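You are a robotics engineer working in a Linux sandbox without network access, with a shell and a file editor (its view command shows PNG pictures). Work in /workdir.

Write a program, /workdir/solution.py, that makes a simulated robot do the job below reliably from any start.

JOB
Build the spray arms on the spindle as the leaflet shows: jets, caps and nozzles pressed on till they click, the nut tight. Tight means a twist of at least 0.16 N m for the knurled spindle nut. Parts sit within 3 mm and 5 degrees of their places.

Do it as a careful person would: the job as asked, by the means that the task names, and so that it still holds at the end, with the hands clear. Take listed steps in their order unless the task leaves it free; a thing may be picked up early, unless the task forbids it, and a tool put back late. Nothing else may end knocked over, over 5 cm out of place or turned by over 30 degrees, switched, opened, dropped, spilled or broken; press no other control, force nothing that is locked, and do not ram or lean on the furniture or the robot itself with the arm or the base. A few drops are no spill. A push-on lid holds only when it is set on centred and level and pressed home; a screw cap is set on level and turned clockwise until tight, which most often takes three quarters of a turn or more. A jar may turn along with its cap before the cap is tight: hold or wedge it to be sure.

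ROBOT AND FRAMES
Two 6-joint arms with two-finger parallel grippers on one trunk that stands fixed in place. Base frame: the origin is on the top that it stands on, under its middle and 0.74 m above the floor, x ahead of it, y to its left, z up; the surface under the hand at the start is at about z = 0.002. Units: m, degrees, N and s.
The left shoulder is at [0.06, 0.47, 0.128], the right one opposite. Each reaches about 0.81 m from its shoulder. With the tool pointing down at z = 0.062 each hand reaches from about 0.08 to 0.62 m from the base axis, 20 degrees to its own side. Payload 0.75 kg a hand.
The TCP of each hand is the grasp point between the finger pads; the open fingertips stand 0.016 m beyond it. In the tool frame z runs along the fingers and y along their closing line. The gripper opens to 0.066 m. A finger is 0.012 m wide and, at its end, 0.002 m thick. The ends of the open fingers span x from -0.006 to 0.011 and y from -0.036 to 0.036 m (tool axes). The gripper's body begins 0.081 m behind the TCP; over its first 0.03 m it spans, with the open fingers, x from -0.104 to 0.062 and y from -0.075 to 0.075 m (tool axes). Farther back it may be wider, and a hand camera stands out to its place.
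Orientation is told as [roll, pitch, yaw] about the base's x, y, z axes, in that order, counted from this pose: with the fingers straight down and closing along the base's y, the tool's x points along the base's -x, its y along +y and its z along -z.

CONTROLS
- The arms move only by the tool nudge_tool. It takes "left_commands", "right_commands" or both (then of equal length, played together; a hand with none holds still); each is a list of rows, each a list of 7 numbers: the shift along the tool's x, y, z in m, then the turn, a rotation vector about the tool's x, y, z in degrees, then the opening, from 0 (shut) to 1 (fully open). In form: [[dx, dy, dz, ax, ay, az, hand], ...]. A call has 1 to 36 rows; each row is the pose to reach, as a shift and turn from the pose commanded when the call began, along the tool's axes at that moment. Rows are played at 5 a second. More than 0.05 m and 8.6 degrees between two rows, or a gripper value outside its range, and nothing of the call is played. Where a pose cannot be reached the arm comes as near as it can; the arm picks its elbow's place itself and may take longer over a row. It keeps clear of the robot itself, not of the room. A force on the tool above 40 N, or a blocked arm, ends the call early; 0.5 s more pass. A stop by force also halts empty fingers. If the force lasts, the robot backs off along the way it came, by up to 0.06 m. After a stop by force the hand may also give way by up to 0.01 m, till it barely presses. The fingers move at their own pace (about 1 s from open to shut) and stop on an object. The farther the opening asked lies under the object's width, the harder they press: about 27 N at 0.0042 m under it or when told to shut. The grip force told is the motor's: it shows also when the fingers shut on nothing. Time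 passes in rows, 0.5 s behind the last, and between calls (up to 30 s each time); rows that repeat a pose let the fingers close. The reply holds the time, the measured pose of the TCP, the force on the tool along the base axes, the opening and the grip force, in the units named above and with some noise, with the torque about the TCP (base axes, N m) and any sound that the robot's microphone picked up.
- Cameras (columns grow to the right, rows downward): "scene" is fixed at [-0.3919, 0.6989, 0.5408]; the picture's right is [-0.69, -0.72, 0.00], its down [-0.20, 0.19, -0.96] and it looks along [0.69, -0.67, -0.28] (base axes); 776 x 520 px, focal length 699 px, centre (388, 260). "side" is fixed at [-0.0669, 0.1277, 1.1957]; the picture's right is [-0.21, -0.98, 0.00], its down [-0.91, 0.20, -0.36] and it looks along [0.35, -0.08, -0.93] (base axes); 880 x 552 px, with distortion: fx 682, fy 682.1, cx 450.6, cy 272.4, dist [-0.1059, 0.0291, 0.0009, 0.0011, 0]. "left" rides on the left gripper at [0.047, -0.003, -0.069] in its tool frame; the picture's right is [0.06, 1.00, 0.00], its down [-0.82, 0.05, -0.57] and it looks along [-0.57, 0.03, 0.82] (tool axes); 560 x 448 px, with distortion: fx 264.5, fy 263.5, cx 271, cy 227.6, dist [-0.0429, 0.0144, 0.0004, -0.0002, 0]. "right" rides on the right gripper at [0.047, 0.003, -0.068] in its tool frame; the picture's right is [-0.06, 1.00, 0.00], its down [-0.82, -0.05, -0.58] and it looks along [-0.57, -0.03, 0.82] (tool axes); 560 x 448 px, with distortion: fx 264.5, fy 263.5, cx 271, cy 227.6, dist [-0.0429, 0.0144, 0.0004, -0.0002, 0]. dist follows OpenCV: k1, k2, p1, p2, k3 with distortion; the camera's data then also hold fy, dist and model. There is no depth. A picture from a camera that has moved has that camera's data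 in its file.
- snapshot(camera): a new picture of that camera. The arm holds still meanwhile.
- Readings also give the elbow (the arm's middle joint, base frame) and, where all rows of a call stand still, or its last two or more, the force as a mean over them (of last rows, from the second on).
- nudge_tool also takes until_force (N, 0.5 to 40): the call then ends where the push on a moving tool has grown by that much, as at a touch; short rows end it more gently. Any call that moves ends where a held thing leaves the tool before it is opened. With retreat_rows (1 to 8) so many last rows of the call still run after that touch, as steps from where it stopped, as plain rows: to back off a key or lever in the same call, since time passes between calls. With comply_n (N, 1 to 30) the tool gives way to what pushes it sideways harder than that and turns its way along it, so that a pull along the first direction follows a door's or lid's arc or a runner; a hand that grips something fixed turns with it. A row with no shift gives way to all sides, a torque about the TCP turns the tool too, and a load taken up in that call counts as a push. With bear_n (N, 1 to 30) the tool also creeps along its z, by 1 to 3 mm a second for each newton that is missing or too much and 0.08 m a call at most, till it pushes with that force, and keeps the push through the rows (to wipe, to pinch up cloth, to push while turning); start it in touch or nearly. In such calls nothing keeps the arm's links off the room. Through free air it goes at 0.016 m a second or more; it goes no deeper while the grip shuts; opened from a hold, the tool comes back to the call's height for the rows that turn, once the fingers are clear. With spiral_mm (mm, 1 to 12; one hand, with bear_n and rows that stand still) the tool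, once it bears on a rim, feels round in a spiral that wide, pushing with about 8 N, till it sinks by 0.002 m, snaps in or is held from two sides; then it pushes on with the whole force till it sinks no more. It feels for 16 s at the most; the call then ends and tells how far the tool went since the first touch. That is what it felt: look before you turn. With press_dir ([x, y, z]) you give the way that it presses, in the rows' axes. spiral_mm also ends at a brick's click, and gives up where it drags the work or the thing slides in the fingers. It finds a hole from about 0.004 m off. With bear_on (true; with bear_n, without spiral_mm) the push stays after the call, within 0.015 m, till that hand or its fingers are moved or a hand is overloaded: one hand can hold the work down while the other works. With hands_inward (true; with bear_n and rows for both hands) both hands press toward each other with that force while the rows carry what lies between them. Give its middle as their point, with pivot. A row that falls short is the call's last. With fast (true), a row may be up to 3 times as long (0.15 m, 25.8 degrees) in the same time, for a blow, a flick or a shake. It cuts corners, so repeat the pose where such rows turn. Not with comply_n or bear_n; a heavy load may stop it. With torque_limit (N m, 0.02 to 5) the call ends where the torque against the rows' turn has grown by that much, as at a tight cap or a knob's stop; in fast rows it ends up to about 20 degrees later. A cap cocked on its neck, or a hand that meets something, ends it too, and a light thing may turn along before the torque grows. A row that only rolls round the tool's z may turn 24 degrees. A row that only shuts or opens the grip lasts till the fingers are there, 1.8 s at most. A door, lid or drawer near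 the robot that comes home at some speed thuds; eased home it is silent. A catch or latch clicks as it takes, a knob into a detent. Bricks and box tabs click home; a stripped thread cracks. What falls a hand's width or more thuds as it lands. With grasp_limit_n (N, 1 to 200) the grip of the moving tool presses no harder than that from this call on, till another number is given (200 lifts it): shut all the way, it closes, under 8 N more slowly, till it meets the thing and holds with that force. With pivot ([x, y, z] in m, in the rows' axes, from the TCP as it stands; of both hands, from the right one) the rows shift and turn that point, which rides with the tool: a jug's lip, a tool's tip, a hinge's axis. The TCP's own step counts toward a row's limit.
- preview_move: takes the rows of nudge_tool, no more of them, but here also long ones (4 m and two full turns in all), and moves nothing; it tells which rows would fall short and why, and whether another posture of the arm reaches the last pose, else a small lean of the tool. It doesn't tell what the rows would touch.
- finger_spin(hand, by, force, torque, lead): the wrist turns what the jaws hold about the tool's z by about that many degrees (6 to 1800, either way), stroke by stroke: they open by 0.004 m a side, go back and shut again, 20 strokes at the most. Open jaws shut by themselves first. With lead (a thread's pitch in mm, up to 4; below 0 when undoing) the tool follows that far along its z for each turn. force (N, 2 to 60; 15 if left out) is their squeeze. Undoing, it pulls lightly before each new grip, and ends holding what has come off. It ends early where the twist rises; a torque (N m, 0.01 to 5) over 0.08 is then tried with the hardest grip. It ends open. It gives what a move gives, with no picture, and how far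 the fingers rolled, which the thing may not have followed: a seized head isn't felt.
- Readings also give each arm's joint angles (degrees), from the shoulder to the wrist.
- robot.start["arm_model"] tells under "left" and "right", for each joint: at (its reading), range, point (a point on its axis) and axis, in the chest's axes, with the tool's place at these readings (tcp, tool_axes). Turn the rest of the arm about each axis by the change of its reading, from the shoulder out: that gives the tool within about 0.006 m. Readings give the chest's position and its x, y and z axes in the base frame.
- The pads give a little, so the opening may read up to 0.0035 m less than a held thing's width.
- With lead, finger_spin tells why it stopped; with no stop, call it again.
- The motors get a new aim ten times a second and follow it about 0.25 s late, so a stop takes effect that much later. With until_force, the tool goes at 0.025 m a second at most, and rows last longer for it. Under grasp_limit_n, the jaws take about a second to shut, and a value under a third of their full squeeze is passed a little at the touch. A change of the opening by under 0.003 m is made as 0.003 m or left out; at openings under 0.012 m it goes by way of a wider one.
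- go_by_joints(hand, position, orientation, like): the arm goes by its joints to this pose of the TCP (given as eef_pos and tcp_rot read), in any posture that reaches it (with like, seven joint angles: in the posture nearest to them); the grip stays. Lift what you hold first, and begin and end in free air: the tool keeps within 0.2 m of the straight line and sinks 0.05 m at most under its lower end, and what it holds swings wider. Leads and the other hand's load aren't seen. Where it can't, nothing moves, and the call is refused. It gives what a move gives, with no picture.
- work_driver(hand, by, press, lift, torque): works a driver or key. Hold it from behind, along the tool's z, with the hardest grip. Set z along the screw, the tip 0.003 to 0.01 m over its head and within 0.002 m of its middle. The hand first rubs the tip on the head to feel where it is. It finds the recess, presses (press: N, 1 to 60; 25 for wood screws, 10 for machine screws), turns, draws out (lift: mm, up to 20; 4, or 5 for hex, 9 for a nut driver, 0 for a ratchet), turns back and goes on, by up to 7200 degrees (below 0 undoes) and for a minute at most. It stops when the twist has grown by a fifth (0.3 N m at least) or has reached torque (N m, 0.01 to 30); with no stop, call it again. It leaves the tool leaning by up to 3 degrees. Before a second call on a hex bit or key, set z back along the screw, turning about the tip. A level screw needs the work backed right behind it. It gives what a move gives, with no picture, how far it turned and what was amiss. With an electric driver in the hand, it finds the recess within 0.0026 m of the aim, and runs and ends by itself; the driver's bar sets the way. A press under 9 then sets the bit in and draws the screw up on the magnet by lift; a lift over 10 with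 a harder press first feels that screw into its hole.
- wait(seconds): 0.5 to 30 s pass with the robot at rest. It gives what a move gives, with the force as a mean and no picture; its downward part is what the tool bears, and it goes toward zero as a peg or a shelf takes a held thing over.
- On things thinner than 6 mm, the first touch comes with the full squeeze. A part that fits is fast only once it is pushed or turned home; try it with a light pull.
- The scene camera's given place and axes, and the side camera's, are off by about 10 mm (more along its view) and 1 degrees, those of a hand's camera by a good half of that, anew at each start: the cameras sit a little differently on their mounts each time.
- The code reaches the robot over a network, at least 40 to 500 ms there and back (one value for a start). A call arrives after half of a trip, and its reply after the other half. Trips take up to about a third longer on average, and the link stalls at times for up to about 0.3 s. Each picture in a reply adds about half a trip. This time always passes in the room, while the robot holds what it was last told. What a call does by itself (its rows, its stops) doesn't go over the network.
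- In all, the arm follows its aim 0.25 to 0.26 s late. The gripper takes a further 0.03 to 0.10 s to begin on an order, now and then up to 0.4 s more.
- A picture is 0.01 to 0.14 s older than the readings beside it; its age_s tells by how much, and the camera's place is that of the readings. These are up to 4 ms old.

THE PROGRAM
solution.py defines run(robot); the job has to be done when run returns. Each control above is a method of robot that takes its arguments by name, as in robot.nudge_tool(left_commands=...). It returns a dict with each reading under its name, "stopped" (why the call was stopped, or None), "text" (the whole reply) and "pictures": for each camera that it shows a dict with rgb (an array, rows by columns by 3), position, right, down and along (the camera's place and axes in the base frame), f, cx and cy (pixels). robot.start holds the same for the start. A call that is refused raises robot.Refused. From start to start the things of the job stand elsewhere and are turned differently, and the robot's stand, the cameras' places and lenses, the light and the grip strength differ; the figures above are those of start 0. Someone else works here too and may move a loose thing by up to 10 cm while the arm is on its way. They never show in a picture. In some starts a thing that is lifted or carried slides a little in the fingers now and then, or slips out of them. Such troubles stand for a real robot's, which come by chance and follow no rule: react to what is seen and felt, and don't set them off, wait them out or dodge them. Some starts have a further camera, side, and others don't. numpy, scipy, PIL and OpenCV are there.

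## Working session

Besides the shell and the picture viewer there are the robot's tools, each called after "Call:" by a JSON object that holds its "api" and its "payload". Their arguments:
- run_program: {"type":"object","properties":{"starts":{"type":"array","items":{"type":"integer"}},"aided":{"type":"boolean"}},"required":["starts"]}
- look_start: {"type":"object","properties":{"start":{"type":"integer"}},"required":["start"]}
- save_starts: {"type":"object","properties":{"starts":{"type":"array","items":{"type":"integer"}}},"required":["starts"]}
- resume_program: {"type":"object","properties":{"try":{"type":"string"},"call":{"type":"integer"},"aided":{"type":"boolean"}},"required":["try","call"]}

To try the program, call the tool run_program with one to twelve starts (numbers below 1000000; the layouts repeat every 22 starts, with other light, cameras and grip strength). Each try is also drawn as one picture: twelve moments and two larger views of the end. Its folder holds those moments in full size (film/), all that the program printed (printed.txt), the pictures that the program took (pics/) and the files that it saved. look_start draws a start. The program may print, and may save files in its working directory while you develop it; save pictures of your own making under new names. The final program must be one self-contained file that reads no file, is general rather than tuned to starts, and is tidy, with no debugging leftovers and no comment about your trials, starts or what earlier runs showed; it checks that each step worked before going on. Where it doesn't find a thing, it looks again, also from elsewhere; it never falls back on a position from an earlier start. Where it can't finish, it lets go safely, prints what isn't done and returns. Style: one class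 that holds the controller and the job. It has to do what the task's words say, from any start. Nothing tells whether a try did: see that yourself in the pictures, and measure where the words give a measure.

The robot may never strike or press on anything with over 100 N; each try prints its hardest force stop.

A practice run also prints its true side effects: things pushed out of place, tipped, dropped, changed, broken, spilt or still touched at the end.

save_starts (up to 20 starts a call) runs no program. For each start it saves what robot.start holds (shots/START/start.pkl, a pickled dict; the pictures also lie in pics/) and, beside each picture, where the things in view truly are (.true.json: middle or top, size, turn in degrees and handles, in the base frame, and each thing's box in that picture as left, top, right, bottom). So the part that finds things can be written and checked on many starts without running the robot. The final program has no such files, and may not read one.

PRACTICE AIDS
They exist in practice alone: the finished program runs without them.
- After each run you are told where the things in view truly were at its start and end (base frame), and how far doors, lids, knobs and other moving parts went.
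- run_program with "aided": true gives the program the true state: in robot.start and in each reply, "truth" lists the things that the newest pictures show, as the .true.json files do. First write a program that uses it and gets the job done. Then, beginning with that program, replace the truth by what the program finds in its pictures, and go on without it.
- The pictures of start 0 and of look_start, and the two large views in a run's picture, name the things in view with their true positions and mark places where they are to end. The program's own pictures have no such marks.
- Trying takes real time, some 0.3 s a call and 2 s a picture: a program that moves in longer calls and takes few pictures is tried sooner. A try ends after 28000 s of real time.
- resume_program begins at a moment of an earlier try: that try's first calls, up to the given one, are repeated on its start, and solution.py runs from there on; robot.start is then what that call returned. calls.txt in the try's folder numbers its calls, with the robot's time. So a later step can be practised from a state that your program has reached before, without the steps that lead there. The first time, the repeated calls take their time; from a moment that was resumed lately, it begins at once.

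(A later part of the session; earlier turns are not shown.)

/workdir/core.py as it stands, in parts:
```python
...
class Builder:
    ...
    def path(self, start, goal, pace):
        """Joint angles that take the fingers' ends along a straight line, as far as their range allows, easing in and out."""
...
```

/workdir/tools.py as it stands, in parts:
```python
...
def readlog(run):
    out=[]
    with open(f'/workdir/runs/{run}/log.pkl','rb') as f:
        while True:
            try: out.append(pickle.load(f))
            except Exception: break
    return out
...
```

```bash
cd /workdir; sed -n 1,400p src/9_job.py
```

```text
    def tour(self, stops, turned=0.0):
        """Views from stops of the survey, with the hand turned by some more degrees."""
        views, self.opening = [], FULL_OPENING
        for x, y, z, yaw, lean in stops:
            goal = hand_pose(np.array([x, y, z]), (yaw + turned) * DEG, lean * DEG)
            if self.stand is None:
                self.move(goal)
            else:
                self.travel(self.pulled_in(goal))
            views.append(self.look())
        return views

    def calibrate(self, views):
        """Find the joints' offsets and the camera's seat with which the views agree; returns the points that they share."""
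        matches = matched_rays(views)
        if not matches:
            return np.zeros((0, 3))
        doubt = np.r_[np.array([2, 2, 3, 3, 3, 0.1, 0.1, 0.7, 0.7, 0.7]) * DEG, [8 * MM] * 3]

        def cameras(state):
            state = state * doubt
            self.offsets, self.flex = np.r_[0, state[:5]], np.r_[0, state[5:7], 0, 0, 0]
            self.mount = pose(self.told_mount[:3, 3] + state[10:], turn(state[7:10]) @ self.told_mount[:3, :3])
            return np.array([self.true_pose(view.joints) @ self.mount for view in views])

        state, pixel = np.zeros(len(doubt)), 1 / views[0].lens[0, 0]
        for scale in np.geomspace(30, 0.4, 16):
            gaps = ray_gaps(cameras(state), *matches) / pixel
            slopes = np.array([ray_gaps(cameras(state + 1e-4 * unit), *matches) / pixel - gaps for unit in np.eye(len(state))]).T / 1e-4
            step = 0 * state
            for _ in range(3):
                pull = 1 / (1 + ((gaps + slopes @ step) / scale) ** 2) ** 2 / max(scale, 1) ** 2
                step = -np.linalg.solve(slopes.T @ (slopes * pull[:, None]) + np.eye(len(state)), slopes.T @ (pull * gaps) + state)
            state += step
        return meeting_points(cameras(state), *matches)

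    def get_bearings(self):
        """Calibrate, then find the stand, by which the frame is set, and the leaflet; returns the views."""
        views = []
        for turned in (0, 20, -20):
            views += self.tour(SURVEYS[self.side], turned)
            points = self.calibrate(views)
            views = [self.placed(view) for view in views]
            found = sightings(views, bench_picture(views, []), STAND, [])
            if len(points) > 1000 and found and found[0][0] > (SURE / 3 if self.stack else SURE):
                break
        else:
            raise Hopeless("the stand is not to be seen")
        place = found[0][1]
        place = fit_shape(nearest_views(views, carry(place, 0.05 * UP), 16), STAND.shape, place, doubts(2, 2, 2, 1, 1), (3, 2, 1.5))[0]
        if self.stand is None:
            self.stand = thing(STAND, pose(place[:3, 3] * [1, 1, 0], turn(wrapped(heading(place), np.pi) * UP)))
            self.fixed.append(self.stand)
        half_turns = round((heading(self.stand.place) - heading(place)) / np.pi)
        levelling = self.stand.place @ inverse(place @ pose(rotation=turn(half_turns * np.pi * UP)))
        self.base, points = levelling @ self.base, carry(levelling, points)
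        self.fixed += leaflet(points[cKDTree(cloud(self.fixed)).query(points)[0] > 20 * MM], self.shoulder)
        debug("bearings", found[0][0], len(points), place, self.offsets / DEG, self.mount[:3, 3] / MM, *[item.place for item in self.fixed])
        return [self.placed(view) for view in views]

    def find_all(self):
        views = self.get_bearings()
        self.planned = [thing(kind, self.on_spindle(seat_height(k), kind.yaw), fitted_shape(kind, kind.fittings))
                        for k, kind in enumerate(STACK) if kind.stubs]
        picture = self.take_stock(views, KINDS)
        self.clutter = np.vstack([ROBOT_BASES, clutter(picture, cloud(self.fixed + self.loose))])
        self.free_spots = plain_cells(picture, self.stand.place[:3, 3])
        debug("missing", [kind.name for kind in KINDS if self.missing(kind)].__repr__())

    def missing(self, kind):
        """How many parts of a kind are not accounted for."""
        kinds = [item.kind for item in self.loose + self.stack] + [used for item in self.stack for used in item.fittings.values()]
        return kind.count - sum(other is kind for other in kinds)

    def take_stock(self, views, kinds, fallen=False):
        """Add the missing parts that the views show to the loose things; returns the picture of the bench."""
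        covers = self.fixed + self.stack
        picture, solid = bench_picture(views, covers), cKDTree(np.vstack([ROBOT_BASES, cloud(covers)]))
        for kind in kinds:
            for score, place in sightings(views, picture, kind, covers, fallen) if self.missing(kind) else ():
                part = thing(kind, place)
                alone = all(flat_distance(middle(part), middle(other)) > 0.7 * (kind.radius + other.kind.radius) for other in self.loose)
                alone &= solid.query([*middle(part)[:2], 6 * MM])[0] > 4.5 * MM
                misgivings = [on_its_side(place), flat_distance(middle(part), self.stand.place[:3, 3]) > 0.37]
                misgivings += [flat_distance(middle(part), spot) < 10 * MM for spot in 2 * self.empty_spots]
                debug("  sighting", kind.name, score, place, alone, sum(misgivings)) if fallen and score > 0.35 else None
                if score > SURE + 0.1 * sum(misgivings) and alone and self.missing(kind):
                    self.loose.append(part)
                    debug("found", kind.name, score, place)
        return picture

    def search(self, kind):
        """Look for the missing parts of a kind, first where one was last missed, then all over the bench and from other sides."""
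        around = sorted(SURVEY, key=lambda stop: flat_distance(stop, self.lost_at))[:7]
        for stops, turned in (([stop for stop in SURVEY if stop in around], 0), (SURVEY, 0), (SURVEY, -35), (SURVEY, 35)):
            if self.missing(kind):
                self.take_stock(self.tour(stops, turned), [kind], fallen=True)

    # ------------------------------------------------------------ planning moves

    def obstacles(self, *without):
        return np.vstack([self.clutter, cloud([item for item in self.fixed + self.stack + self.loose
                                               if not any(item is other for other in without)])])

    def room(self, points, tool, opening):
        """How far arm, hand and load keep from the points at this pose."""
        gap = min(hand_gap(points, tool, opening), forearm_gap(points, self.base, self.joints_for(tool)))
        if self.held:
            gap = min(gap, block_gap(carry(inverse(tool @ self.held.place), points), self.held.points.min(0), self.held.points.max(0)))
        return gap

    def pulled_in(self, tool):
        """The pose, shifted toward the shoulder as far as it takes to reach it."""
        inward = (self.shoulder - tool[:3, 3]) * [1, 1, 0]
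        poses = (pose(share * inward) @ tool for share in np.arange(0, 0.4, 0.01))
        return next((near for near in poses if self.reaches(near)), tool)

    def at_level(self, tool, level):
        return self.pulled_in(lifted(tool, level - carry(tool, TIPS)[2]))

    def travel(self, goal):
        """Go up, across and down to a pose, no higher than it takes to keep clear."""
        points, opening = self.obstacles(), self.width if self.held else max(self.opening, self.width)
        lowest, upright_gap, routes = max(self.tips[2], carry(goal, TIPS)[2]), 1.0, []
        for level in [lowest] + [level for level in np.arange(0.07, 0.28, 0.025) if level > lowest]:
            ends = [self.at_level(end, level) for end in (self.tool, goal)]
            way = [ends[0]] + [self.true_pose(joints) for joints in self.path(*ends, 15 * MM)]
            gaps = [self.room(points, tool, opening) for tool in way]
            upright_gap = min(upright_gap, gaps[0], gaps[-1])
            by_base = min(flat_distance(carry(tool, TIPS), self.shoulder) for tool in way) < 0.19
            gap = min(min(gaps), upright_gap + 12 * MM, level - 0.1 if by_base else 1.0)
            routes.append((gap - 0.02 * level, ends))
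            if gap > 14 * MM:
                break
        gap, ends = max(routes, key=lambda route: route[0])
        if gap < -5 * MM:
            raise Trouble("there is no free way for the hand")
        stops = [self.tool] + ends + [goal]
        self.move(*[stop for before, stop in zip(stops, stops[1:]) if np.abs(stop - before).max() > 1e-4] or [goal])

    def clear_of_robot(self, way):
        """Whether the robot's own check lets the hand come down through these poses, with a little to spare."""
        inward = min(((base - way[0][:3, 3]) * [1, 1, 0] for base in (self.shoulder, UP)), key=np.linalg.norm)
        if np.linalg.norm(inward) > 0.24:
            return True
        ends = [self.at_level(end, 0.2) for end in (self.tool, way[0])]
        aims = [self.joints_for(ends[0])] + self.path(*ends, 1.0)[::-1][::3][::-1]
        aims += [self.joints_for(pose(0.04 * inward) @ tool) for tool in way[::-1]]
        return "short" not in self.robot.preview_move(**self.rows(aims))["text"]

    def best_choice(self, choices, width, spare, *without):
        """Of (cost, pose of the tool, ...) choices, the cheapest once tight room and a stretched arm count too; or None.

        The fingers need room at the width of what they hold, and opened by the spare.
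        """
        points = self.obstacles(*without)
        queue = sorted((choice[0], k, False) for k, choice in enumerate(choices))
        while queue:
            cost, k, weighed = heapq.heappop(queue)
            way = [lifted(choices[k][1], height * MM) for height in (0, 15, 30, 45)]
            if weighed and self.clear_of_robot(way):
                return cost, *choices[k][1:]
            if not weighed and self.reaches(way[0]) and self.reaches(way[-1]):
                near = points[np.linalg.norm(points - way[0][:3, 3], axis=1) < 0.5]
                joints = self.joints_for(way[0])
                gaps = [hand_gap(near, step, opening) for step in way for opening in {width, width + spare}]
                gap = min(*gaps, forearm_gap(near, self.base, joints))
                failures = sum(np.abs(way[0] - other)[:3].max(0) @ [1, 1, 1, 20] < 0.7 for other in self.failed_grips)
                stretch = max(0, 55 - joints[2] / DEG)
                if gap > -1 * MM:
                    heapq.heappush(queue, (cost + max(0, 7 - gap / MM) ** 2 + 3 * failures + stretch / 2, k, True))
        return None

    def grip_pose(self, part, yaw, lean):
        """The tool's pose for taking a part; the nut is held on the wrist's own axis."""
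        kind, rotation, centre = part.kind, hand_pose(UP, yaw, lean)[:3, :3], middle(part)
        if tilt(part.place) < 45 * DEG:
            over_bar = kind.stubs and not crosswise(kind, rotation.T @ part.place[:3, :3])
            grip = kind.bar.z1 + 2.5 * MM if over_bar else kind.grip
            centre = carry(part.place, (grip + 4 * MM + 2 * MM * abs(np.sin(lean))) * UP)
        return pose(centre - rotation @ (PADS * [kind is not NUT, 1, 1]), rotation)

    def plan_grip(self, part):
        """Yaw, lean and opening for taking a part, or None.

        An arm is best taken deep, beside its bar; a fallen part with the lean that helps most to stand it up.
        """
        kind, axis, upright = part.kind, part.place[:3, 2], tilt(part.place) < 45 * DEG
        yaws = np.arange(-170, 181, 10) * DEG
        if kind.stubs:
            ways = [(heading(part.place) + side * DEG, lean * DEG) for side in range(-180, 181, 90) for lean in range(0, 36, 5)]
        elif upright:
            ways = [(yaw, lean * DEG) for yaw in yaws for lean in (0, 12, 20, 28, 35, 40, 45, -12, -22)]
        else:
            yaws = wrapped(np.arctan2(-axis[1], -axis[0]) + np.array([0, -20, 20]) * DEG) if on_its_side(part.place) else yaws
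            ways = [(yaw, lean * DEG) for yaw in yaws for lean in (45, 38, 30, 15, 0)]
            ways += [(wrapped(yaw + np.pi), -lean * DEG) for yaw in yaws for lean in (35, 28, 15, 0)]

        def cost(yaw, lean):
            if not upright:
                return 45 - abs(lean) / DEG + 40 * abs(axis @ [-np.sin(yaw), np.cos(yaw), 0])
            return abs(lean) / (3 * DEG) + (20 * abs(np.cos(yaw - heading(part.place))) if kind.stubs else 8 * (lean != 0))

        choices = [(abs(yaw) / (30 * DEG) + cost(yaw, lean), self.grip_pose(part, yaw, lean), yaw, lean) for yaw, lean in ways]
        plans = []
        for extra, spare in ((0, 16 * MM), (5, 9 * MM)):
            best = None if plans and plans[0][0] < extra else self.best_choice(choices, 2 * kind.radius, spare, part)
            if best:
                plans.append((best[0] + extra, *best[2:], 2 * kind.radius + spare))
        return min(plans)[1:] if plans else None

    # ------------------------------------------------------------ taking and setting down

    def forget(self, part):
        self.loose[:], self.lost_at = [item for item in self.loose if item is not part], middle(part)

    def pick(self, part, plan):
        """Take a loose part, looking at it all the way down."""
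        kind, (yaw, lean, self.opening) = part.kind, plan
        debug("pick", kind.name, part.place, yaw / DEG, lean / DEG, self.opening / MM)
        self.failed_grips.append(self.grip_pose(part, yaw, lean))
        self.travel(lifted(self.grip_pose(part, yaw, lean), 45 * MM))
        views, covers, doubt = [], self.fixed + self.stack, doubts(1, 1, 1, tilt=2, yaw=1)
        for height, within in ((22 * MM, 2.5 * MM), (0.0, (2.2 if kind.stubs else 1.3) * MM), (None, None)):
            views.append(self.look())
            if len(views) == 1:
                place, score = locate(views, kind, part.place, 10 * MM, covers)
            else:
                place, score = fit_shape(views[-1:], kind.shape, part.place, doubt, (3, 2, 1.5), covers)
            debug("  seen", score, place)
            if score < (0.4 if len(views) == 1 else 0.3):
                self.forget(part)
                self.empty_spots += [self.lost_at] * (len(views) == 1)
                raise Trouble(f"the {kind.name} is no longer where it was")
            if kind.stubs or on_its_side(place):
                yaw += wrapped(heading(place) - heading(part.place))
            part.place = fit_shape(views, kind.shape, place, doubt, (2, 1.5), covers)[0]
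            if height is not None:
                self.settle(lifted(self.grip_pose(part, yaw, lean), height), within, within)
        debug("  at grip", (self.tips - carry(self.grip_pose(part, yaw, lean), TIPS)) / MM)
        self.set_fingers(0)
        self.forget(part)
        if abs(self.width - 2 * kind.radius) > 4 * MM:
            raise Trouble(f"the fingers missed the {kind.name}")
        part.home, part.place = part.place, centred_in_fingers(kind, inverse(self.tool) @ part.place)
        part.gripped, part.share = fit_shape([self.from_hand(self.look())], kind.shape, part.place,
                                             doubts(0.7, 0.7, 0.3, tilt=0.7, yaw=2 if kind.stubs else 0.01), (4, 2.5, 1.5, 1.5), pivot=PADS)
        debug("  gripped", part.share, part.gripped[:3, 3] / MM, part.gripped[:3, 2] / DEG, (part.gripped - part.place)[:3, 3] / MM)
        part.place, self.held = part.gripped, part
        self.move(lifted(self.tool, 35 * MM), pace=15 * MM)
        self.check_grip(self.look())
        self.failed_grips.pop()

    def check_grip(self, view):
        """See how the held part sits between the fingers, where it may have slid or tipped."""
        held, view = self.held, self.from_hand(view)
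        doubt = np.array([0.15 * MM, 0.7 * MM, 2.5 * MM, 0.5 * DEG, 4 * DEG, (2 if held.kind.stubs else 0.01) * DEG])

        def fit(angle, slide, across=0):
            start = pose(PADS, turn([0, angle * DEG, 0])) @ pose(np.array([across, 0, slide]) * MM - PADS) @ held.gripped
            place, share = fit_shape([view], held.shape, start, doubt, (5, 3, 2, 1.5), pivot=PADS)
            return share - 0.002 * abs(angle) - 0.004 * np.hypot(slide, 3 * across), place

        share, place = fit(0, 0)
        if share < 0.8 * held.share:
            angles = np.array([0, -10, 10, -22, 22, -36, 36]) * (0.3 if crosswise(held.kind, held.gripped) else 1)
            fits = [fit(angle, slide) for angle in angles for slide in (0, 3, -3, 6, -6, 9, -9)]
            fits += [fit(0, slide, across) for slide in (0, 3) for across in (-3, -1.5, 1.5, 3)]
            share, place = max(fits, key=lambda result: result[0])
            debug("  SHIFT", share, (place[:3, 3] - held.gripped[:3, 3]) / MM, place[:3, 2] / DEG)
            if share < 0.3:
                raise Trouble(f"the {held.kind.name} does not sit right in the fingers")
        held.place = place
        debug("  held", share, held.place[:3, 3] / MM, held.place[:3, 2] / DEG, self.width / MM)

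    def sits_straight(self):
        held = self.held
        return bool(held.kind.stubs) or (tilt(pose(rotation=DOWNWARD) @ held.place) < 5.5 * DEG
                                         and abs(held.place[2, 3] - TIPS[2] - held.kind.grip - 0.5 * MM) < 3.5 * MM)

    def expect_straight(self, view):
        self.check_grip(view)
        if not self.sits_straight():
            raise Trouble(f"the {self.held.kind.name} has shifted in the fingers")

    def holding_at(self, place):
        """The tool's pose that gives the held part this place."""
        return place @ inverse(self.held.place)

    def let_go(self, spare):
        part, self.held = self.held, None
        self.set_fingers(min(self.width + spare, FULL_OPENING))
        part.place = self.tool @ part.place
        return part

    def ways_to_set_down(self):
        """For one free spot after the other, the (cost, pose of the tool) choices that leave the held part there.

        A part that the hand cannot lean far enough to stand up is laid on its side.
        """
        held = self.held
        if held.kind.stubs:
            yield [(0, self.holding_at(held.home @ pose(0.5 * MM * UP, turn(side * UP)))) for side in (0, np.pi)]
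            return
        points = np.vstack([self.obstacles(), cloud(self.planned)])
        spots = self.free_spots[cKDTree(points[:, :2]).query(self.free_spots[:, :2])[0] > held.kind.radius + 25 * MM]
        spots = sorted(spots, key=lambda spot: flat_distance(spot, self.tips) + 2 * abs(flat_distance(spot, SHOULDERS["right"]) - 0.35))
        slant = np.arctan2(-held.place[0, 2], -held.place[2, 2])
        lean = np.clip(slant if -63 * DEG < slant < 72 * DEG else slant - np.sign(slant) * np.pi / 2, -32 * DEG, 42 * DEG)
        for spot in spots[::4]:
            if self.reaches(hand_pose(spot + 0.05 * UP)) and hand_gap(points, hand_pose(spot), 2 * held.kind.radius + 16 * MM) > 12 * MM:
                choices = []
                for yaw in np.arange(-90, 151, 30) * DEG:
                    tool = hand_pose(spot, yaw, lean)
                    part = carry(tool @ held.place, held.points)
                    lowest = min(part[:, 2].min(), carry(tool, TIPS + [[-5 * MM, 0, 0], [5 * MM, 0, 0]])[:, 2].min() - 1 * MM)
                    choices.append((abs(yaw), pose([*(spot - part.mean(0))[:2], 0.5 * MM - lowest]) @ tool))
                yield choices

    def can_stand_up(self, part):
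        """Whether a part stands, or lies where the hand can take it with the lean that stands it up."""
        return tilt(part.place) < 45 * DEG or any(abs(plan[1]) > 25 * DEG for plan in [self.plan_grip(part)] if plan)

    def set_down(self):
        """Leave the held part on a free spot of the mat, as upright as the hand can."""
        kind, tool = self.held.kind, None
        for choices in self.ways_to_set_down():
            best = self.best_choice(choices, self.width, 12 * MM)
            if best and (best[0] < 3 or kind.stubs):
                tool = best[1]
                if self.can_stand_up(thing(kind, tool @ self.held.place)):
                    break
        if tool is None:
            raise Trouble(f"there is no free spot for the {kind.name}")
        debug("set down", tool @ self.held.place, tool)
        self.travel(lifted(tool, 25 * MM))
        self.settle(lifted(tool, 7 * MM), 3 * MM)
        self.move(tool, pace=3 * MM)
        part = self.let_go(12 * MM)
        self.lost_at = middle(part)
        self.move(lifted(self.tool, 40 * MM), pace=15 * MM)
        spot = middle(part) * [1, 1, 0]
        ways = [pose(spot, turn(heading(part.place) * UP))]
        if tilt(part.place) > 10 * DEG and not kind.stubs:
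            self.travel(hand_pose(self.tips, heading(self.tool)))
            ways += ways_to_lie(kind, spot)
        part.place, score = likeliest([self.look()], kind, ways, 12 * MM, [])
        debug("  left", score, part.place)
        if score > 0.4:
            self.loose.append(part)

    def tip_upright(self, arm):
        """Push an arm that lies on its side over onto its underside, with the shut fingers at the top of its hub."""
        kind, outward, self.opening = arm.kind, arm.place[:3, 2] * [1, 1, 0], 0
        tips = carry(arm.place, kind.height * UP) + (kind.radius - 9 * MM) * UP + 15 * MM * outward
        best = self.best_choice([(lean / 3, hand_pose(tips, heading(arm.place) + side * DEG, lean * DEG))
                                 for side in range(0, 360, 90) for lean in (0, 15, 30)], 0, 0)
        if not best:
            raise Trouble(f"there is no room for the hand by the fallen {kind.name}")
        debug("tip", arm.place, best[1])
        self.travel(lifted(best[1], 35 * MM))
        self.settle(best[1])
        self.forget(arm)
        over = pose(6 * MM * UP - 34 * MM * outward) @ best[1]
        self.move(over, lifted(over, 40 * MM), pace=5 * MM)

    def fetch(self, kind):
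        """Get a part of that kind into the hand, sitting straight in the fingers."""
        for _ in range(5):
            self.search(kind)
            parts = [item for item in self.loose if item.kind is kind]
            if not parts:
                raise Hopeless(f"no {kind.name} is to be seen")
            if kind.stubs and on_its_side(parts[-1].place):
                self.tip_upright(parts[-1])
            elif plan := self.plan_grip(parts[-1]):
                self.pick(parts[-1], plan)
                if self.sits_straight():
                    return
                self.set_down()
            else:
                self.call_helper(parts[-1])
        raise Trouble(f"the {kind.name} will not sit straight in the fingers")

    def relocate(self, part):
        """Move a loose part to a free spot."""
        plan = any(item is part for item in self.loose) and self.plan_grip(part)
        if plan:
            self.pick(part, plan)
            self.set_down()

    def call_helper(self, part):
        """Have the left hand bring a part that the right one cannot take."""
        self.withdraw()
        helper = self.helper or Builder(self.robot, "left")
        for shared in ("stand", "fixed", "planned", "loose", "stack", "clutter", "free_spots"):
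            setattr(helper, shared, getattr(self, shared))
        helper.relax()
        if self.helper or helper.attempt(helper.get_bearings, 2):
```

```bash
cd /workdir; sed -n 400,802p src/9_job.py
```

```text
        if self.helper or helper.attempt(helper.get_bearings, 2):
            self.helper = helper
            helper.attempt(partial(helper.relocate, part), 4)
        helper.attempt(helper.withdraw, 3)
        self.lost_at = middle(part)
        if any(item is part for item in self.loose) and not self.plan_grip(part):
            self.forget(part)
            self.empty_spots.append(self.lost_at)
            raise Trouble(f"the {part.kind.name} is out of reach")

    def make_room(self):
        """Move the parts that the hand could not take straight once the arms are on the spindle, or not at all."""
        for part in [item for item in self.loose if not item.kind.stubs]:
            points = cloud([self.stand] + self.planned[:1 + (part.kind in (NOZZLE, WASHER, NUT))])
            tools = (self.grip_pose(part, yaw * DEG, 0.0) for yaw in range(-120, 181, 20))
            if all(hand_gap(points, tool, 2 * part.kind.radius + 16 * MM) < 10 * MM for tool in tools):
                self.relocate(part)
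            elif flat_distance(middle(part), self.shoulder) > 0.68 and not self.plan_grip(part):
                self.call_helper(part)

    # ------------------------------------------------------------ building

    def on_spindle(self, height, yaw=0.0):
        return self.stand.place @ pose(height * UP, turn(yaw * UP))

    def mounted(self, kind):
        return next(item for item in self.stack if item.kind is kind)

    def slide_down(self, height, yaw):
        """Lower the held part on the spindle; where it catches, ease off and wiggle it on."""
        foot = self.held.place[:3, 3]
        for _ in range(3):
            self.move(self.holding_at(self.on_spindle(height, yaw)), pace=8 * MM)
            debug("  down", (carry(self.tool, foot) - self.on_spindle(height)[:3, 3]) / MM, self.reading("ft_force"))
            level = carry(self.tool, foot)[2]
            if level < height + 4 * MM:
                return
            self.move(self.holding_at(self.on_spindle(level + 3 * MM, yaw)), pace=3 * MM)
            self.slacken()
            self.sink(carry(self.tool, foot)[2] - level + 2 * MM)
            self.work_in(foot, level - 1.5 * MM)
        raise Trouble(f"the {self.held.kind.name} catches on the spindle")

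    def thread(self, kind):
        """Slide a part down the spindle onto the stack."""
        seat = seat_height(len(self.stack))
        self.fetch(kind)
        tools = {yaw: self.holding_at(self.on_spindle(SPINDLE_TOP + 30 * MM, yaw)) for yaw in (kind.yaw, kind.yaw - np.pi)}
        ways = [(2 * abs(heading(tool)) + abs(heading(tool) - heading(self.tool)), yaw) for yaw, tool in tools.items() if self.reaches(tool)]
        if not ways:
            raise Trouble(f"the {kind.name} sits too slanted in the fingers")
        yaw = min(ways)[1]
        self.travel(self.holding_at(self.on_spindle(SPINDLE_TOP + 20 * MM, yaw)))
        for height, within in ((11 * MM, 2 * MM), (5 * MM, 0.9 * MM)):
            self.check_grip(self.look())
            self.settle(self.holding_at(self.on_spindle(SPINDLE_TOP + height, yaw)), within)
        tips_over_foot = self.tips[2] - (self.tool @ self.held.place)[2, 3]
        lowest = max(seat + 3 * MM, SPINDLE_TOP - 83 * MM - tips_over_foot)
        for height in [height for height in (SPINDLE_TOP - 8 * MM, SHAFT_TOP - 9 * MM) if height > lowest] + [lowest]:
            self.slide_down(height, yaw)
        part = self.let_go(13 * MM)
        self.lost_at = middle(part)
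        self.move(lifted(self.tool, SPINDLE_TOP + 20 * MM - self.tips[2]), pace=20 * MM)
        for side in (0, 50, -50):
            if side:
                self.travel(hand_pose(self.on_spindle(SPINDLE_TOP + 25 * MM)[:3, 3], side * DEG))
            place, share = fit_shape([self.look()], kind.shape, self.on_spindle(seat, yaw),
                                     doubts(0.7, 0.7, 2, yaw=3 if kind.stubs else 0.01), (5, 3, 2, 1.5), self.fixed + self.stack)
            debug("  on spindle", share, (place[:3, 3] - self.on_spindle(seat)[:3, 3]) / MM, heading(place) / DEG)
            if share > 0.4 and place[2, 3] < seat + 4 * MM:
                part.place = self.on_spindle(seat, heading(place) - heading(self.stand.place))
                self.stack.append(part)
                return
        raise Trouble(f"the {kind.name} is not on its seat")

    def track(self, arm, view, load=None):
        """Follow a mounted arm's turn in a view, with the stub at load pressed on; returns its exact place."""
        covers = [self.stand] + [item for item in self.stack if item is not arm]
        start, doubt = (arm.place, doubts(0.6, 0.6, 0.4, 0.3, 1)) if load is None else (pressed(arm, load), doubts(0.6, 0.6, 0.4, 1, 1))
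        for span in (12 * DEG, 90 * DEG):
            place, share = fit_shape([view], arm.shape, swing_shape(view, arm.shape, start, span, covers), doubt, (2.5, 2, 1.5), covers)
            debug("  track", share, place)
            if share > (0.55 if span < 45 * DEG else 0.35):
                arm.place = pose(arm.place[:3, 3], turn(heading(place) * UP))
                return place
        raise Trouble(f"the {arm.kind.name} is not to be seen on the spindle")

    def skew(self, arm):
        """By how much a mounted arm is turned from the leaflet's direction."""
        return wrapped(heading(arm.place) - heading(self.stand.place) - arm.kind.yaw, np.pi)

    def fit_out(self, arm, fittings):
        vars(arm).update(vars(thing(arm.kind, arm.place, fitted_shape(arm.kind, fittings))), fittings=fittings)

    def lower(self, goal, point, depth):
        """Lower the hand through a pose, a point of it true to its line, and on by depth or more; True if something holds it up."""
        joints, target = self.joints_for(goal), carry(goal, point)
        joints[1] += 11 * MM / self.slopes(TIPS)[2, 1]
        self.settle(self.true_pose(joints), 3 * MM)
        self.slacken()
        self.trim(point, target, 0.45 * MM)
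        debug("  miss", self.miss(point, target) / MM)
        held_up = self.sink(carry(self.tool, point)[2] - target[2] + depth)
        for _ in range(12):
            debug("  sink", (carry(self.tool, point) - target) / MM, held_up, self.reading("ft_force")[2])
            if held_up or carry(self.tool, point)[2] < target[2] - depth - 9 * MM:
                break
            held_up = self.sink(2 * MM)
        return held_up

    def work_in(self, point, level):
        """Wiggle while a point of the tool is held up above a level."""
        for angle in (0.4, 0.55):
            if carry(self.tool, point)[2] > level:
                self.wiggle(angle * DEG)
                debug("  wiggle", (carry(self.tool, point)[2] - level) / MM)

    def bear_till_click(self, most, travel):
        """Push harder step by step, up to a force and a travel or till the fingers slide aside, then ease off; True if it clicked."""
        clicks, line, start = self.clicks, self.tool, self.tips
        for force in range(6, most + 1, 4):
            going = self.bear(line, force) and self.tips[2] > start[2] - travel and flat_distance(self.tips, start) < 3.8 * MM
            debug("  bear", force, self.tips / MM, self.reading("ft_force")[2], self.clicks - clicks)
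            if self.clicks > clicks or not going:
                break
        self.bear(line, -2)
        return self.clicks > clicks

    def over_stub(self, arm, y, quarter, top=None):
        """The place of a part with its foot on a stub's top, leaning as the arm will under it, and turned by quarter."""
        top = carry(arm.place, [0, y, arm.kind.stub_top]) if top is None else top
        return pose(top, pressed(arm, y)[:3, :3] @ turn(quarter * UP))

    def way_to_press(self, arm, y, tool_for, width, spare):
        """How to turn the hand from an arm's direction for a press: if there is room, so that the fingers close along the arm."""
        ways = [(quarter, tool_for(lifted(self.over_stub(arm, y, quarter), -10 * MM))) for quarter in np.array([0, 90, 180, -90]) * DEG]
        choices = [(4 * abs(np.sin(quarter)) + abs(heading(tool) - 10 * DEG), tool, quarter) for quarter, tool in ways]
        best = self.best_choice(choices, width, spare, arm)
        if not best:
            raise Trouble(f"there is no room for the hand over the {arm.kind.name}")
        return best[2]

    def seen_on_stub(self, arm, y):
        """How far aside from a stub's top, how deep below it and how much tilted the held part is seen to be."""
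        view = self.look()
        self.check_grip(view)
        place = inverse(self.track(arm, view, y) @ pose([0, y, arm.kind.stub_top])) @ self.tool @ self.held.place
        debug("  on stub", place[:3, 3] / MM, tilt(place) / DEG)
        return np.hypot(*place[:2, 3]), -place[2, 3], tilt(place)

    def set_on_stub(self, arm, y):
        """Lower the held part onto a stub, till it is seen to have gone over it."""
        quarter, clicks, aside = self.way_to_press(arm, y, self.holding_at, self.width, 7 * MM), self.clicks, pose([12 * MM, 0, 16 * MM])
        debug("press", self.held.kind.name, y / MM, quarter / DEG)
        self.travel(self.holding_at(self.over_stub(arm, y, quarter) @ aside))
        for _ in range(6):
            view = self.look()
            self.expect_straight(view)
            place, share = fit_shape([view], arm.kind.stubs[y], self.track(arm, view), doubts(0.4, 0.4, 0.05), (2, 1.5, 1.5))
            top, loaded = (carry(frame, [0, y, arm.kind.stub_top])[2] for frame in (arm.place, pressed(arm, y)))
            goal = self.over_stub(arm, y, quarter, [*carry(place, [0, y, arm.kind.stub_top])[:2], top])
            debug("  stub", share, carry(place, [0, y, arm.kind.stub_top]) / MM, top / MM)
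            foot = self.held.place[:3, 3]
            if self.lower(self.holding_at(goal), foot, top - loaded + 3 * MM) and self.clicks == clicks:
                self.work_in(foot, loaded - 2.5 * MM)
                off, depth, lean = self.seen_on_stub(arm, y)
                if lean < 9 * DEG and off < (2.5 if depth > 2.5 * MM else 1.2) * MM:
                    return
            if self.clicks > clicks:
                return
            debug("  MISSED")
            self.move(lifted(self.tool, 20 * MM), self.holding_at(goal @ aside), pace=8 * MM)
        raise Trouble(f"the {self.held.kind.name} does not go onto its stub")

    def press(self, arm_kind, y):
        """Press the leaflet's part onto a stub of an arm till it clicks."""
        arm, kind = self.mounted(arm_kind), arm_kind.fittings[y]
        if y not in arm.fittings:
            if abs(self.skew(arm)) > 7 * DEG:
                self.align(arm_kind, 4 * DEG)
            self.fetch(kind)
            clicks = self.clicks
            self.set_on_stub(arm, y)
            if self.clicks <= clicks and not self.bear_till_click(26, 4.5 * MM):
                off, depth, lean = self.seen_on_stub(arm, y)
                if off > 2.5 * MM or depth < 1 * MM or lean > 10 * DEG:
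                    raise Trouble(f"the {kind.name} jams on its stub")
            self.let_go(7 * MM)
            self.fit_out(arm, {**arm.fittings, y: kind})
            self.move(lifted(self.tool, 35 * MM), pace=12 * MM)
            if self.clicks > clicks:
                return
        for force in (26, 26, 30, 30, 34):
            if self.press_on_top(arm, y, force):
                return

    def check_fittings(self, kind):
        """While a click is owed, go over an arm's stubs again, the bare ones first."""
        arm, wanted = self.mounted(kind), sum(len(item.kind.stubs or ()) for item in self.stack) - len(self.faults)
        for y in sorted(kind.stubs, key=lambda y: y in arm.fittings):
            if y not in arm.fittings:
                self.press(kind, y)
            elif self.clicks < wanted:
                self.press_on_top(arm, y, 30)
        self.faults += [f"press a part on the {kind.name} till it clicks"] * (wanted - self.clicks)

    def find_fitting(self, arm, y):
        """The place of the part that has been left on a stub, where it may sit high and cocked."""
        kind, view = arm.fittings[y], self.look()
        foot = self.track(arm, view) @ pose([0, y, arm.kind.bar.z1 + 3 * MM])
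        starts = [foot @ pose(rotation=turn(11 * DEG * axis)) for axis in np.array([[0, 0, 0], [1, 0, 0], [-1, 0, 0], [0, 1, 0], [0, -1, 0]])]
        place, share = max((fit_shape([view], kind.shape, start, doubts(0.5, 0.5, 2.5, tilt=3), (5, 3, 2, 1.5)) for start in starts),
                           key=lambda result: result[1] - 0.2 * tilt(result[0]))
        debug("top", kind.name, y / MM, 0, share, colour_share([view], kind, place), (inverse(arm.place) @ place)[:3, 3] / MM, place)
        if share < 0.3 or colour_share([view], kind, place) < 0.2:
            self.fit_out(arm, {other: part for other, part in arm.fittings.items() if other != y})
            self.lost_at = place[:3, 3]
            raise Trouble(f"the {kind.name} has come off its stub")
        return place

    def press_on_top(self, arm, y, force):
        """Press a part that sits on its stub home with the shut fingers and up to that force; True if it clicked."""
        kind, self.opening = arm.fittings[y], 0

        def tool_for(place):
            return place @ hand_pose((kind.height - 4 * MM) * UP)

        quarter = self.way_to_press(arm, y, tool_for, 0, 0)
        self.travel(tool_for(self.over_stub(arm, y, quarter) @ pose([12 * MM, 0, 18 * MM])))
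        place, clicks = self.find_fitting(arm, y), self.clicks
        top = [*carry(place, kind.height / 2 * UP)[:2], carry(place, kind.height * UP)[2]]
        if self.lower(self.over_stub(arm, y, quarter, top) @ hand_pose(0 * UP), TIPS, abs(y) * arm.kind.sag) and self.clicks == clicks:
            self.bear_till_click(force, 7 * MM)
        self.move(lifted(self.tool, 25 * MM), pace=12 * MM)
        return self.clicks > clicks

    def align(self, kind, within=1.8 * DEG):
        """Turn an arm to the leaflet's direction, with the fingers astride it."""
        arm, width = self.mounted(kind), 2 * kind.bar.a

        def astride(side, quarter, turned):
            place = arm.place @ pose(rotation=turn(-turned * UP))
            return hand_pose(carry(place, [0, side * 0.68 * kind.bar.b, 0.4 * kind.bar.z1]), heading(place) + quarter)

        for _ in range(5):
            self.opening = FULL_OPENING
            self.travel(hand_pose(carry(self.stand.place, [-0.02, 0, SPINDLE_TOP + 50 * MM])))
            self.track(arm, self.look())
            error = self.skew(arm)
            debug("align", kind.name, error / DEG)
            if abs(error) < within:
                return
            error = np.clip(error, -30 * DEG, 30 * DEG)
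            ways = [(side, quarter) for side in (-1, 1) for quarter in (-np.pi / 2, np.pi / 2) if self.reaches(astride(side, quarter, error))]
            best = self.best_choice([(0, astride(*way, 0), way) for way in ways], width, 14 * MM, arm)
            if not best:
                break
            _, tool, way = best
            self.opening = width + 14 * MM
            self.travel(lifted(tool, 40 * MM))
            self.settle(tool)
            self.set_fingers(width + 1.5 * MM)
            self.move(*[astride(*way, turned) for turned in np.linspace(0, error, int(abs(error) / (8 * DEG)) + 2)[1:]], pace=4 * MM)
            self.slacken()
            self.trim(TIPS, carry(astride(*way, error), TIPS), 1 * MM)
            self.set_fingers(width + 14 * MM)
            arm.place = arm.place @ pose(rotation=turn(-error * UP))
            self.move(lifted(self.tool, 40 * MM), pace=12 * MM)
        raise Trouble(f"the {kind.name} is not in line")

    def set_nut(self):
        """Set the nut level on the thread and start it."""
        self.fetch(NUT)
        self.travel(self.holding_at(self.on_spindle(SPINDLE_TOP + 15 * MM)))
        self.expect_straight(self.look())
        foot = self.held.place[:3, 3]
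        held_up = self.lower(self.holding_at(self.on_spindle(SPINDLE_TOP)), foot, 3 * MM)
        self.work_in(foot, SPINDLE_TOP - 3 * MM)
        if not held_up or carry(self.tool, foot)[2] > SPINDLE_TOP - 2.5 * MM:
            raise Trouble("the spindle nut does not go onto the thread")
        self.roll(165 * DEG, 15 * DEG, torque_limit=0.22)
        self.relax()
        self.stack.append(self.let_go(12 * MM))

    def grip_nut(self):
        """Wind the wrist back and take the nut on the spindle anew; returns its height."""
        nut = self.stack[-1]
        self.opening = 2 * NUT.radius + 12 * MM
        if flat_distance(self.tips, middle(nut)) > 10 * MM:
            self.travel(lifted(self.grip_pose(nut, 0.0, 0.0), 30 * MM))
        for angle in (-150, -90, -150):
            self.roll(angle * DEG, 22 * DEG)
            place, share = fit_shape([self.look()], NUT.shape, self.on_spindle(nut.place[2, 3]), doubts(1, 1, 2), (6, 4, 2, 1.5))
            debug("  nut", share, place)
            if share > 0.4:
                nut.place = place
                self.settle(self.grip_pose(nut, heading(self.tool), 0.0), 1 * MM, 2 * MM)
                self.set_fingers(0)
                return place[2, 3]
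        self.lost_at = middle(self.stack.pop())
        raise Trouble("the spindle nut is not to be seen on the spindle")

    def twist_tight(self):
        """Twist on in small steps; True if the nut gets hard to turn, or takes a firm twist while the fingers slip round it."""
        self.relax()
        firm = 0
        while self.aim[5] < 168 * DEG:
            self.roll(self.aim[5] + 3 * DEG, 5 * DEG)
            twist = self.reading("torque")[2]
            firm = firm + 1 if twist > 0.26 else 0
            debug("  twist", self.joints[5] / DEG, (self.aim[5] - self.joints[5]) / DEG, twist)
            if twist > 0.44 or firm == 10:
                return True
        return False

    def take_nut_off(self):
        self.note(self.robot.finger_spin(hand=self.side, by=-720, force=25, lead=-1.25))
        self.opening = 0
        self.relax()
        self.set_fingers(0)
        nut = self.stack.pop()
        nut.place = nut.gripped = centred_in_fingers(NUT, inverse(self.tool) @ nut.place)
        self.held = nut

    def screw_nut(self):
        """Turn the nut on, stroke by stroke, till it stands on the shaft's shoulder and takes the twist."""
        if self.missing(NUT) or self.stack[-1].kind is not NUT:
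            self.set_nut()
        heights = []
        for _ in range(16):
            heights.append(self.grip_nut())
            low = heights[-1] < max(SHAFT_TOP + 3 * MM, heights[0] - 4 * MM)
            if not low and len(heights) > 3 and heights[-4] - heights[-1] < 1 * MM:
                self.take_nut_off()
                raise Trouble("the spindle nut does not run down the thread")
            free = self.roll(150 * DEG, (9 if low else 20) * DEG, torque_limit=0.18) and self.reading("torque")[2] < 0.2
            debug("  stroke", free, self.joints[5] / DEG, self.reading("torque")[2])
            tight = low and not free and self.twist_tight()
            self.relax()
            self.set_fingers(2 * NUT.radius + 12 * MM)
            if tight:
                self.move(lifted(self.tool, 45 * MM), pace=15 * MM)
                return
        raise Trouble("the spindle nut does not get tight")

    # ------------------------------------------------------------ the job

    def steps(self):
        """The leaflet's steps, each with its name."""
        steps = [("find the stand and the parts", self.find_all), ("make room for the arms", self.make_room)]
        for kind in STACK:
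            steps.append((f"put a {kind.name} on the spindle", partial(self.thread, kind)))
            if kind.stubs:
                steps += [(f"press a {part.name} onto the {kind.name}", partial(self.press, kind, y)) for y, part in kind.fittings.items()]
                steps.append((f"check the parts on the {kind.name}", partial(self.check_fittings, kind)))
        steps.append(("screw the nut tight", self.screw_nut))
        return steps + [(f"line up the {kind.name}", partial(self.align, kind)) for kind in (WASH_ARM, RINSE_ARM)]

    def back_off(self):
        """Get the hand up and empty."""
        self.relax()
        if self.held and not self.grips():
            self.lost_at, self.held = self.tips, None
        if not self.held:
            self.set_fingers(min(self.width + 10 * MM, FULL_OPENING))
        by_spindle = self.stand is not None and flat_distance(self.tips, self.stand.place[:3, 3]) < 30 * MM
        self.move(self.at_level(self.tool, max(self.tips[2] + 30 * MM, by_spindle * (SPINDLE_TOP + 45 * MM))), pace=12 * MM)
        if self.held:
            self.set_down()

    def attempt(self, step, tries=8):
        """Do a step, backing off and trying again after a trouble; True if it worked."""
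        for tried in range(tries):
            try:
                if tried:
                    self.back_off()
                step()
                return True
            except (Trouble, self.robot.Refused) as trouble:
                print(f"Trouble: {trouble}")
                debug("TROUBLE", trouble)
                if isinstance(trouble, Hopeless):
                    break
        return False

    def withdraw(self):
        if self.held:
            self.back_off()
        if self.stand:
            self.travel(hand_pose(self.shoulder + [0.22, 0, 0.13]))

    def build(self):
        self.relax()
        steps = self.steps()
        while steps and self.attempt(steps[0][1]):
            steps.pop(0)
        self.attempt(self.withdraw, 3)
        left = self.faults + [name for name, _ in steps]
        print("Not done: " + "; ".join(left) if left else "The spray arms are built.")


def run(robot):
    Builder(robot, "right").build()
```

```bash
cd /workdir; cat > tmp/snd.py <<'F'
import sys,glob,re
sys.path.insert(0,'/workdir')
from tools import readlog
for d in sorted(sum([glob.glob(f'/workdir/runs/{p}*') for p in sys.argv[1:]],[])):
    run=d.split('/')[-1]
    L=readlog(run); snd=[]; st=[]
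    for k,e in enumerate(L):
        r=[x for x in (e if isinstance(e,(tuple,list)) else e.values()) if isinstance(x,dict) and 'text' in x]
        r=r[0] if r else (e if isinstance(e,dict) and 'text' in e else None)
        if not r: continue
        for line in r['text'].splitlines():
            if line.startswith('heard'): snd.append((k+1,line[6:].strip()))
        if r.get('stopped'): st.append((k+1,r['stopped'][:70]))
    print(run,'snaps',sum(s.count('snap') for _,s in snd),'other',[x for x in snd if 'snap' not in x[1]],'stops',st)
F
python tmp/snd.py 037_; for s in 88 92 95; do echo == $s; grep -n -B8 -A8 "STOP" runs/037_start$s/debug.txt | cut -c1-170; done
```

```text
037_start88 snaps 12 other [] stops [(733, 'stopped in row 3 (right hand): the force on the tool passed its limit '), (1015, 'stopped in row 28 (right hand): the torque grew by the amount asked; t')]
037_start89 snaps 12 other [] stops [(170, 'stopped in row 5 (right hand): the held thing left the tool; the comma'), (970, 'stopped in row 29 (right hand): the torque grew by the amount asked; t')]
037_start90 snaps 12 other [] stops [(887, 'stopped in row 28 (right hand): the torque grew by the amount asked; t')]
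037_start91 snaps 12 other [] stops [(1022, 'stopped in row 28 (right hand): the torque grew by the amount asked; t')]
037_start92 snaps 12 other [] stops [(753, 'stopped in row 3 (right hand): the force on the tool passed its limit '), (1072, 'stopped in row 28 (right hand): the torque grew by the amount asked; t')]
037_start93 snaps 13 other [(571, 'pop')] stops [(1164, 'stopped in row 28 (right hand): the torque grew by the amount asked; t')]
037_start94 snaps 12 other [] stops [(154, 'stopped (right hand): the held thing left the tool; the commanded pose'), (987, 'stopped in row 29 (right hand): the torque grew by the amount asked; t')]
037_start95 snaps 12 other [] stops [(816, 'stopped in row 3 (right hand): the force on the tool passed its limit '), (1135, 'stopped in row 28 (right hand): the torque grew by the amount asked; t')]
037_start96 snaps 12 other [] stops [(176, 'stopped (right hand): the held thing left the tool; the commanded pose'), (966, 'stopped in row 28 (right hand): the torque grew by the amount asked; t')]
037_start97 snaps 12 other [] stops [(1029, 'stopped in row 28 (right hand): the torque grew by the amount asked; t')]
037_start98 snaps 12 other [] stops [(1048, 'stopped in row 27 (right hand): the torque grew by the amount asked; t')]
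037_start99 snaps 12 other [] stops [(962, 'stopped in row 28 (right hand): the torque grew by the amount asked; t')]
== 88
465-725   sink [0.77 1.30 -5.60] False 6.80
466-726   sink [1.00 1.50 -5.79] True 11.10
467-727   bear 6 [445.39 -227.55 139.79] 10.70 0
468-728   bear 10 [445.47 -227.40 139.40] 12.20 0
469-729   bear 14 [445.48 -226.47 139.39] 20.80 0
470-730   bear 18 [445.51 -226.04 139.08] 25.30 0
471-731   bear 22 [445.70 -226.15 138.78] 23.40 0
472-732   bear 26 [445.70 -226.15 138.68] 33.10 0
473:733 STOP stopped in row 3 (right hand): the force on the tool passed its limit at 40 N (the readings are from after the stop); the commanded pose is now the measured 
474-734   bear 30 [446.19 -226.92 138.87] 2.50 1
475-737 pick rinse nozzle (164.4 -160.7 -1.4 yaw 0.0 tilt 0.2) 0.00 0.00 30.00
476-740   seen 0.85 (164.2 -160.4 -1.4 yaw 0.0 tilt 0.5)
477-741     settle [0.02 0.07 -0.22]
478-743   seen 0.95 (164.2 -160.4 -1.5 yaw 0.0 tilt 0.3)
479-744     settle [0.16 -0.20 0.05]
480-746   seen 0.92 (164.1 -160.6 -1.1 yaw 0.0 tilt 0.1)
481-746   at grip [0.22 -0.42 -0.63]
== 92
470-745   sink [1.51 1.22 -3.86] False 7.80
471-746   sink [1.51 1.32 -3.96] True 10.40
472-747   bear 6 [444.64 -223.38 141.32] 8.70 0
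473-748   bear 10 [444.74 -223.28 141.22] 14.30 0
474-749   bear 14 [444.96 -223.08 140.92] 18.50 0
475-750   bear 18 [445.16 -222.88 140.72] 19.80 0
476-751   bear 22 [445.16 -222.78 140.32] 32.40 0
477-752   bear 26 [445.16 -222.98 140.02] 34.50 0
478:753 STOP stopped in row 3 (right hand): the force on the tool passed its limit at 40 N (the readings are from after the stop); the commanded pose is now the measured 
479-754   bear 30 [446.44 -222.92 141.18] 2.80 0
480-759   track 0.60 (341.2 -230.1 111.8 yaw 92.9 tilt 0.1)
481-759 top rinse nozzle -100.00 0 0.90 0.75 [0.11 -99.16 16.93] (440.3 -225.2 128.9 yaw 92.8 tilt 7.6)
482-760     settle [1.16 0.22 -1.23]
483-767   miss [-1.04 -0.27]
484-768   sink [0.99 0.76 -3.99] False 1.60
485-769   sink [1.03 0.83 -4.88] False 1.10
486-770   sink [1.13 0.83 -4.88] False 6.20
== 95
496-808   sink [0.37 -0.03 -3.74] False 6.60
497-809   sink [0.47 0.37 -4.04] True 6.80
498-810   bear 6 [443.59 -227.15 141.89] 8.50 0
499-811   bear 10 [443.66 -226.98 141.70] 11.10 0
500-812   bear 14 [443.66 -226.78 141.50] 16.20 0
501-813   bear 18 [443.79 -226.45 140.89] 19.70 0
502-814   bear 22 [443.82 -226.45 140.69] 23.70 0
503-815   bear 26 [443.82 -226.45 140.49] 29.10 0
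504:816 STOP stopped in row 3 (right hand): the force on the tool passed its limit at 40 N (the readings are from after the stop); the commanded pose is now the measured 
505-817   bear 30 [444.18 -226.39 141.27] 2.30 0
506-822   track 0.68 (342.4 -231.0 111.6 yaw 92.3 tilt 0.3)
507-822 top rinse nozzle -100.00 0 0.94 0.85 [0.04 -99.95 16.26] (441.8 -226.9 128.3 yaw 92.3 tilt 4.4)
508-823     settle [-0.75 -0.06 -0.44]
509-824   miss [0.14 -0.13]
510-825   sink [0.73 0.60 -2.03] False 4.50
511-826   sink [0.77 0.33 -3.72] False 0.10
512-827   sink [0.84 0.33 -3.92] False 5.50
```

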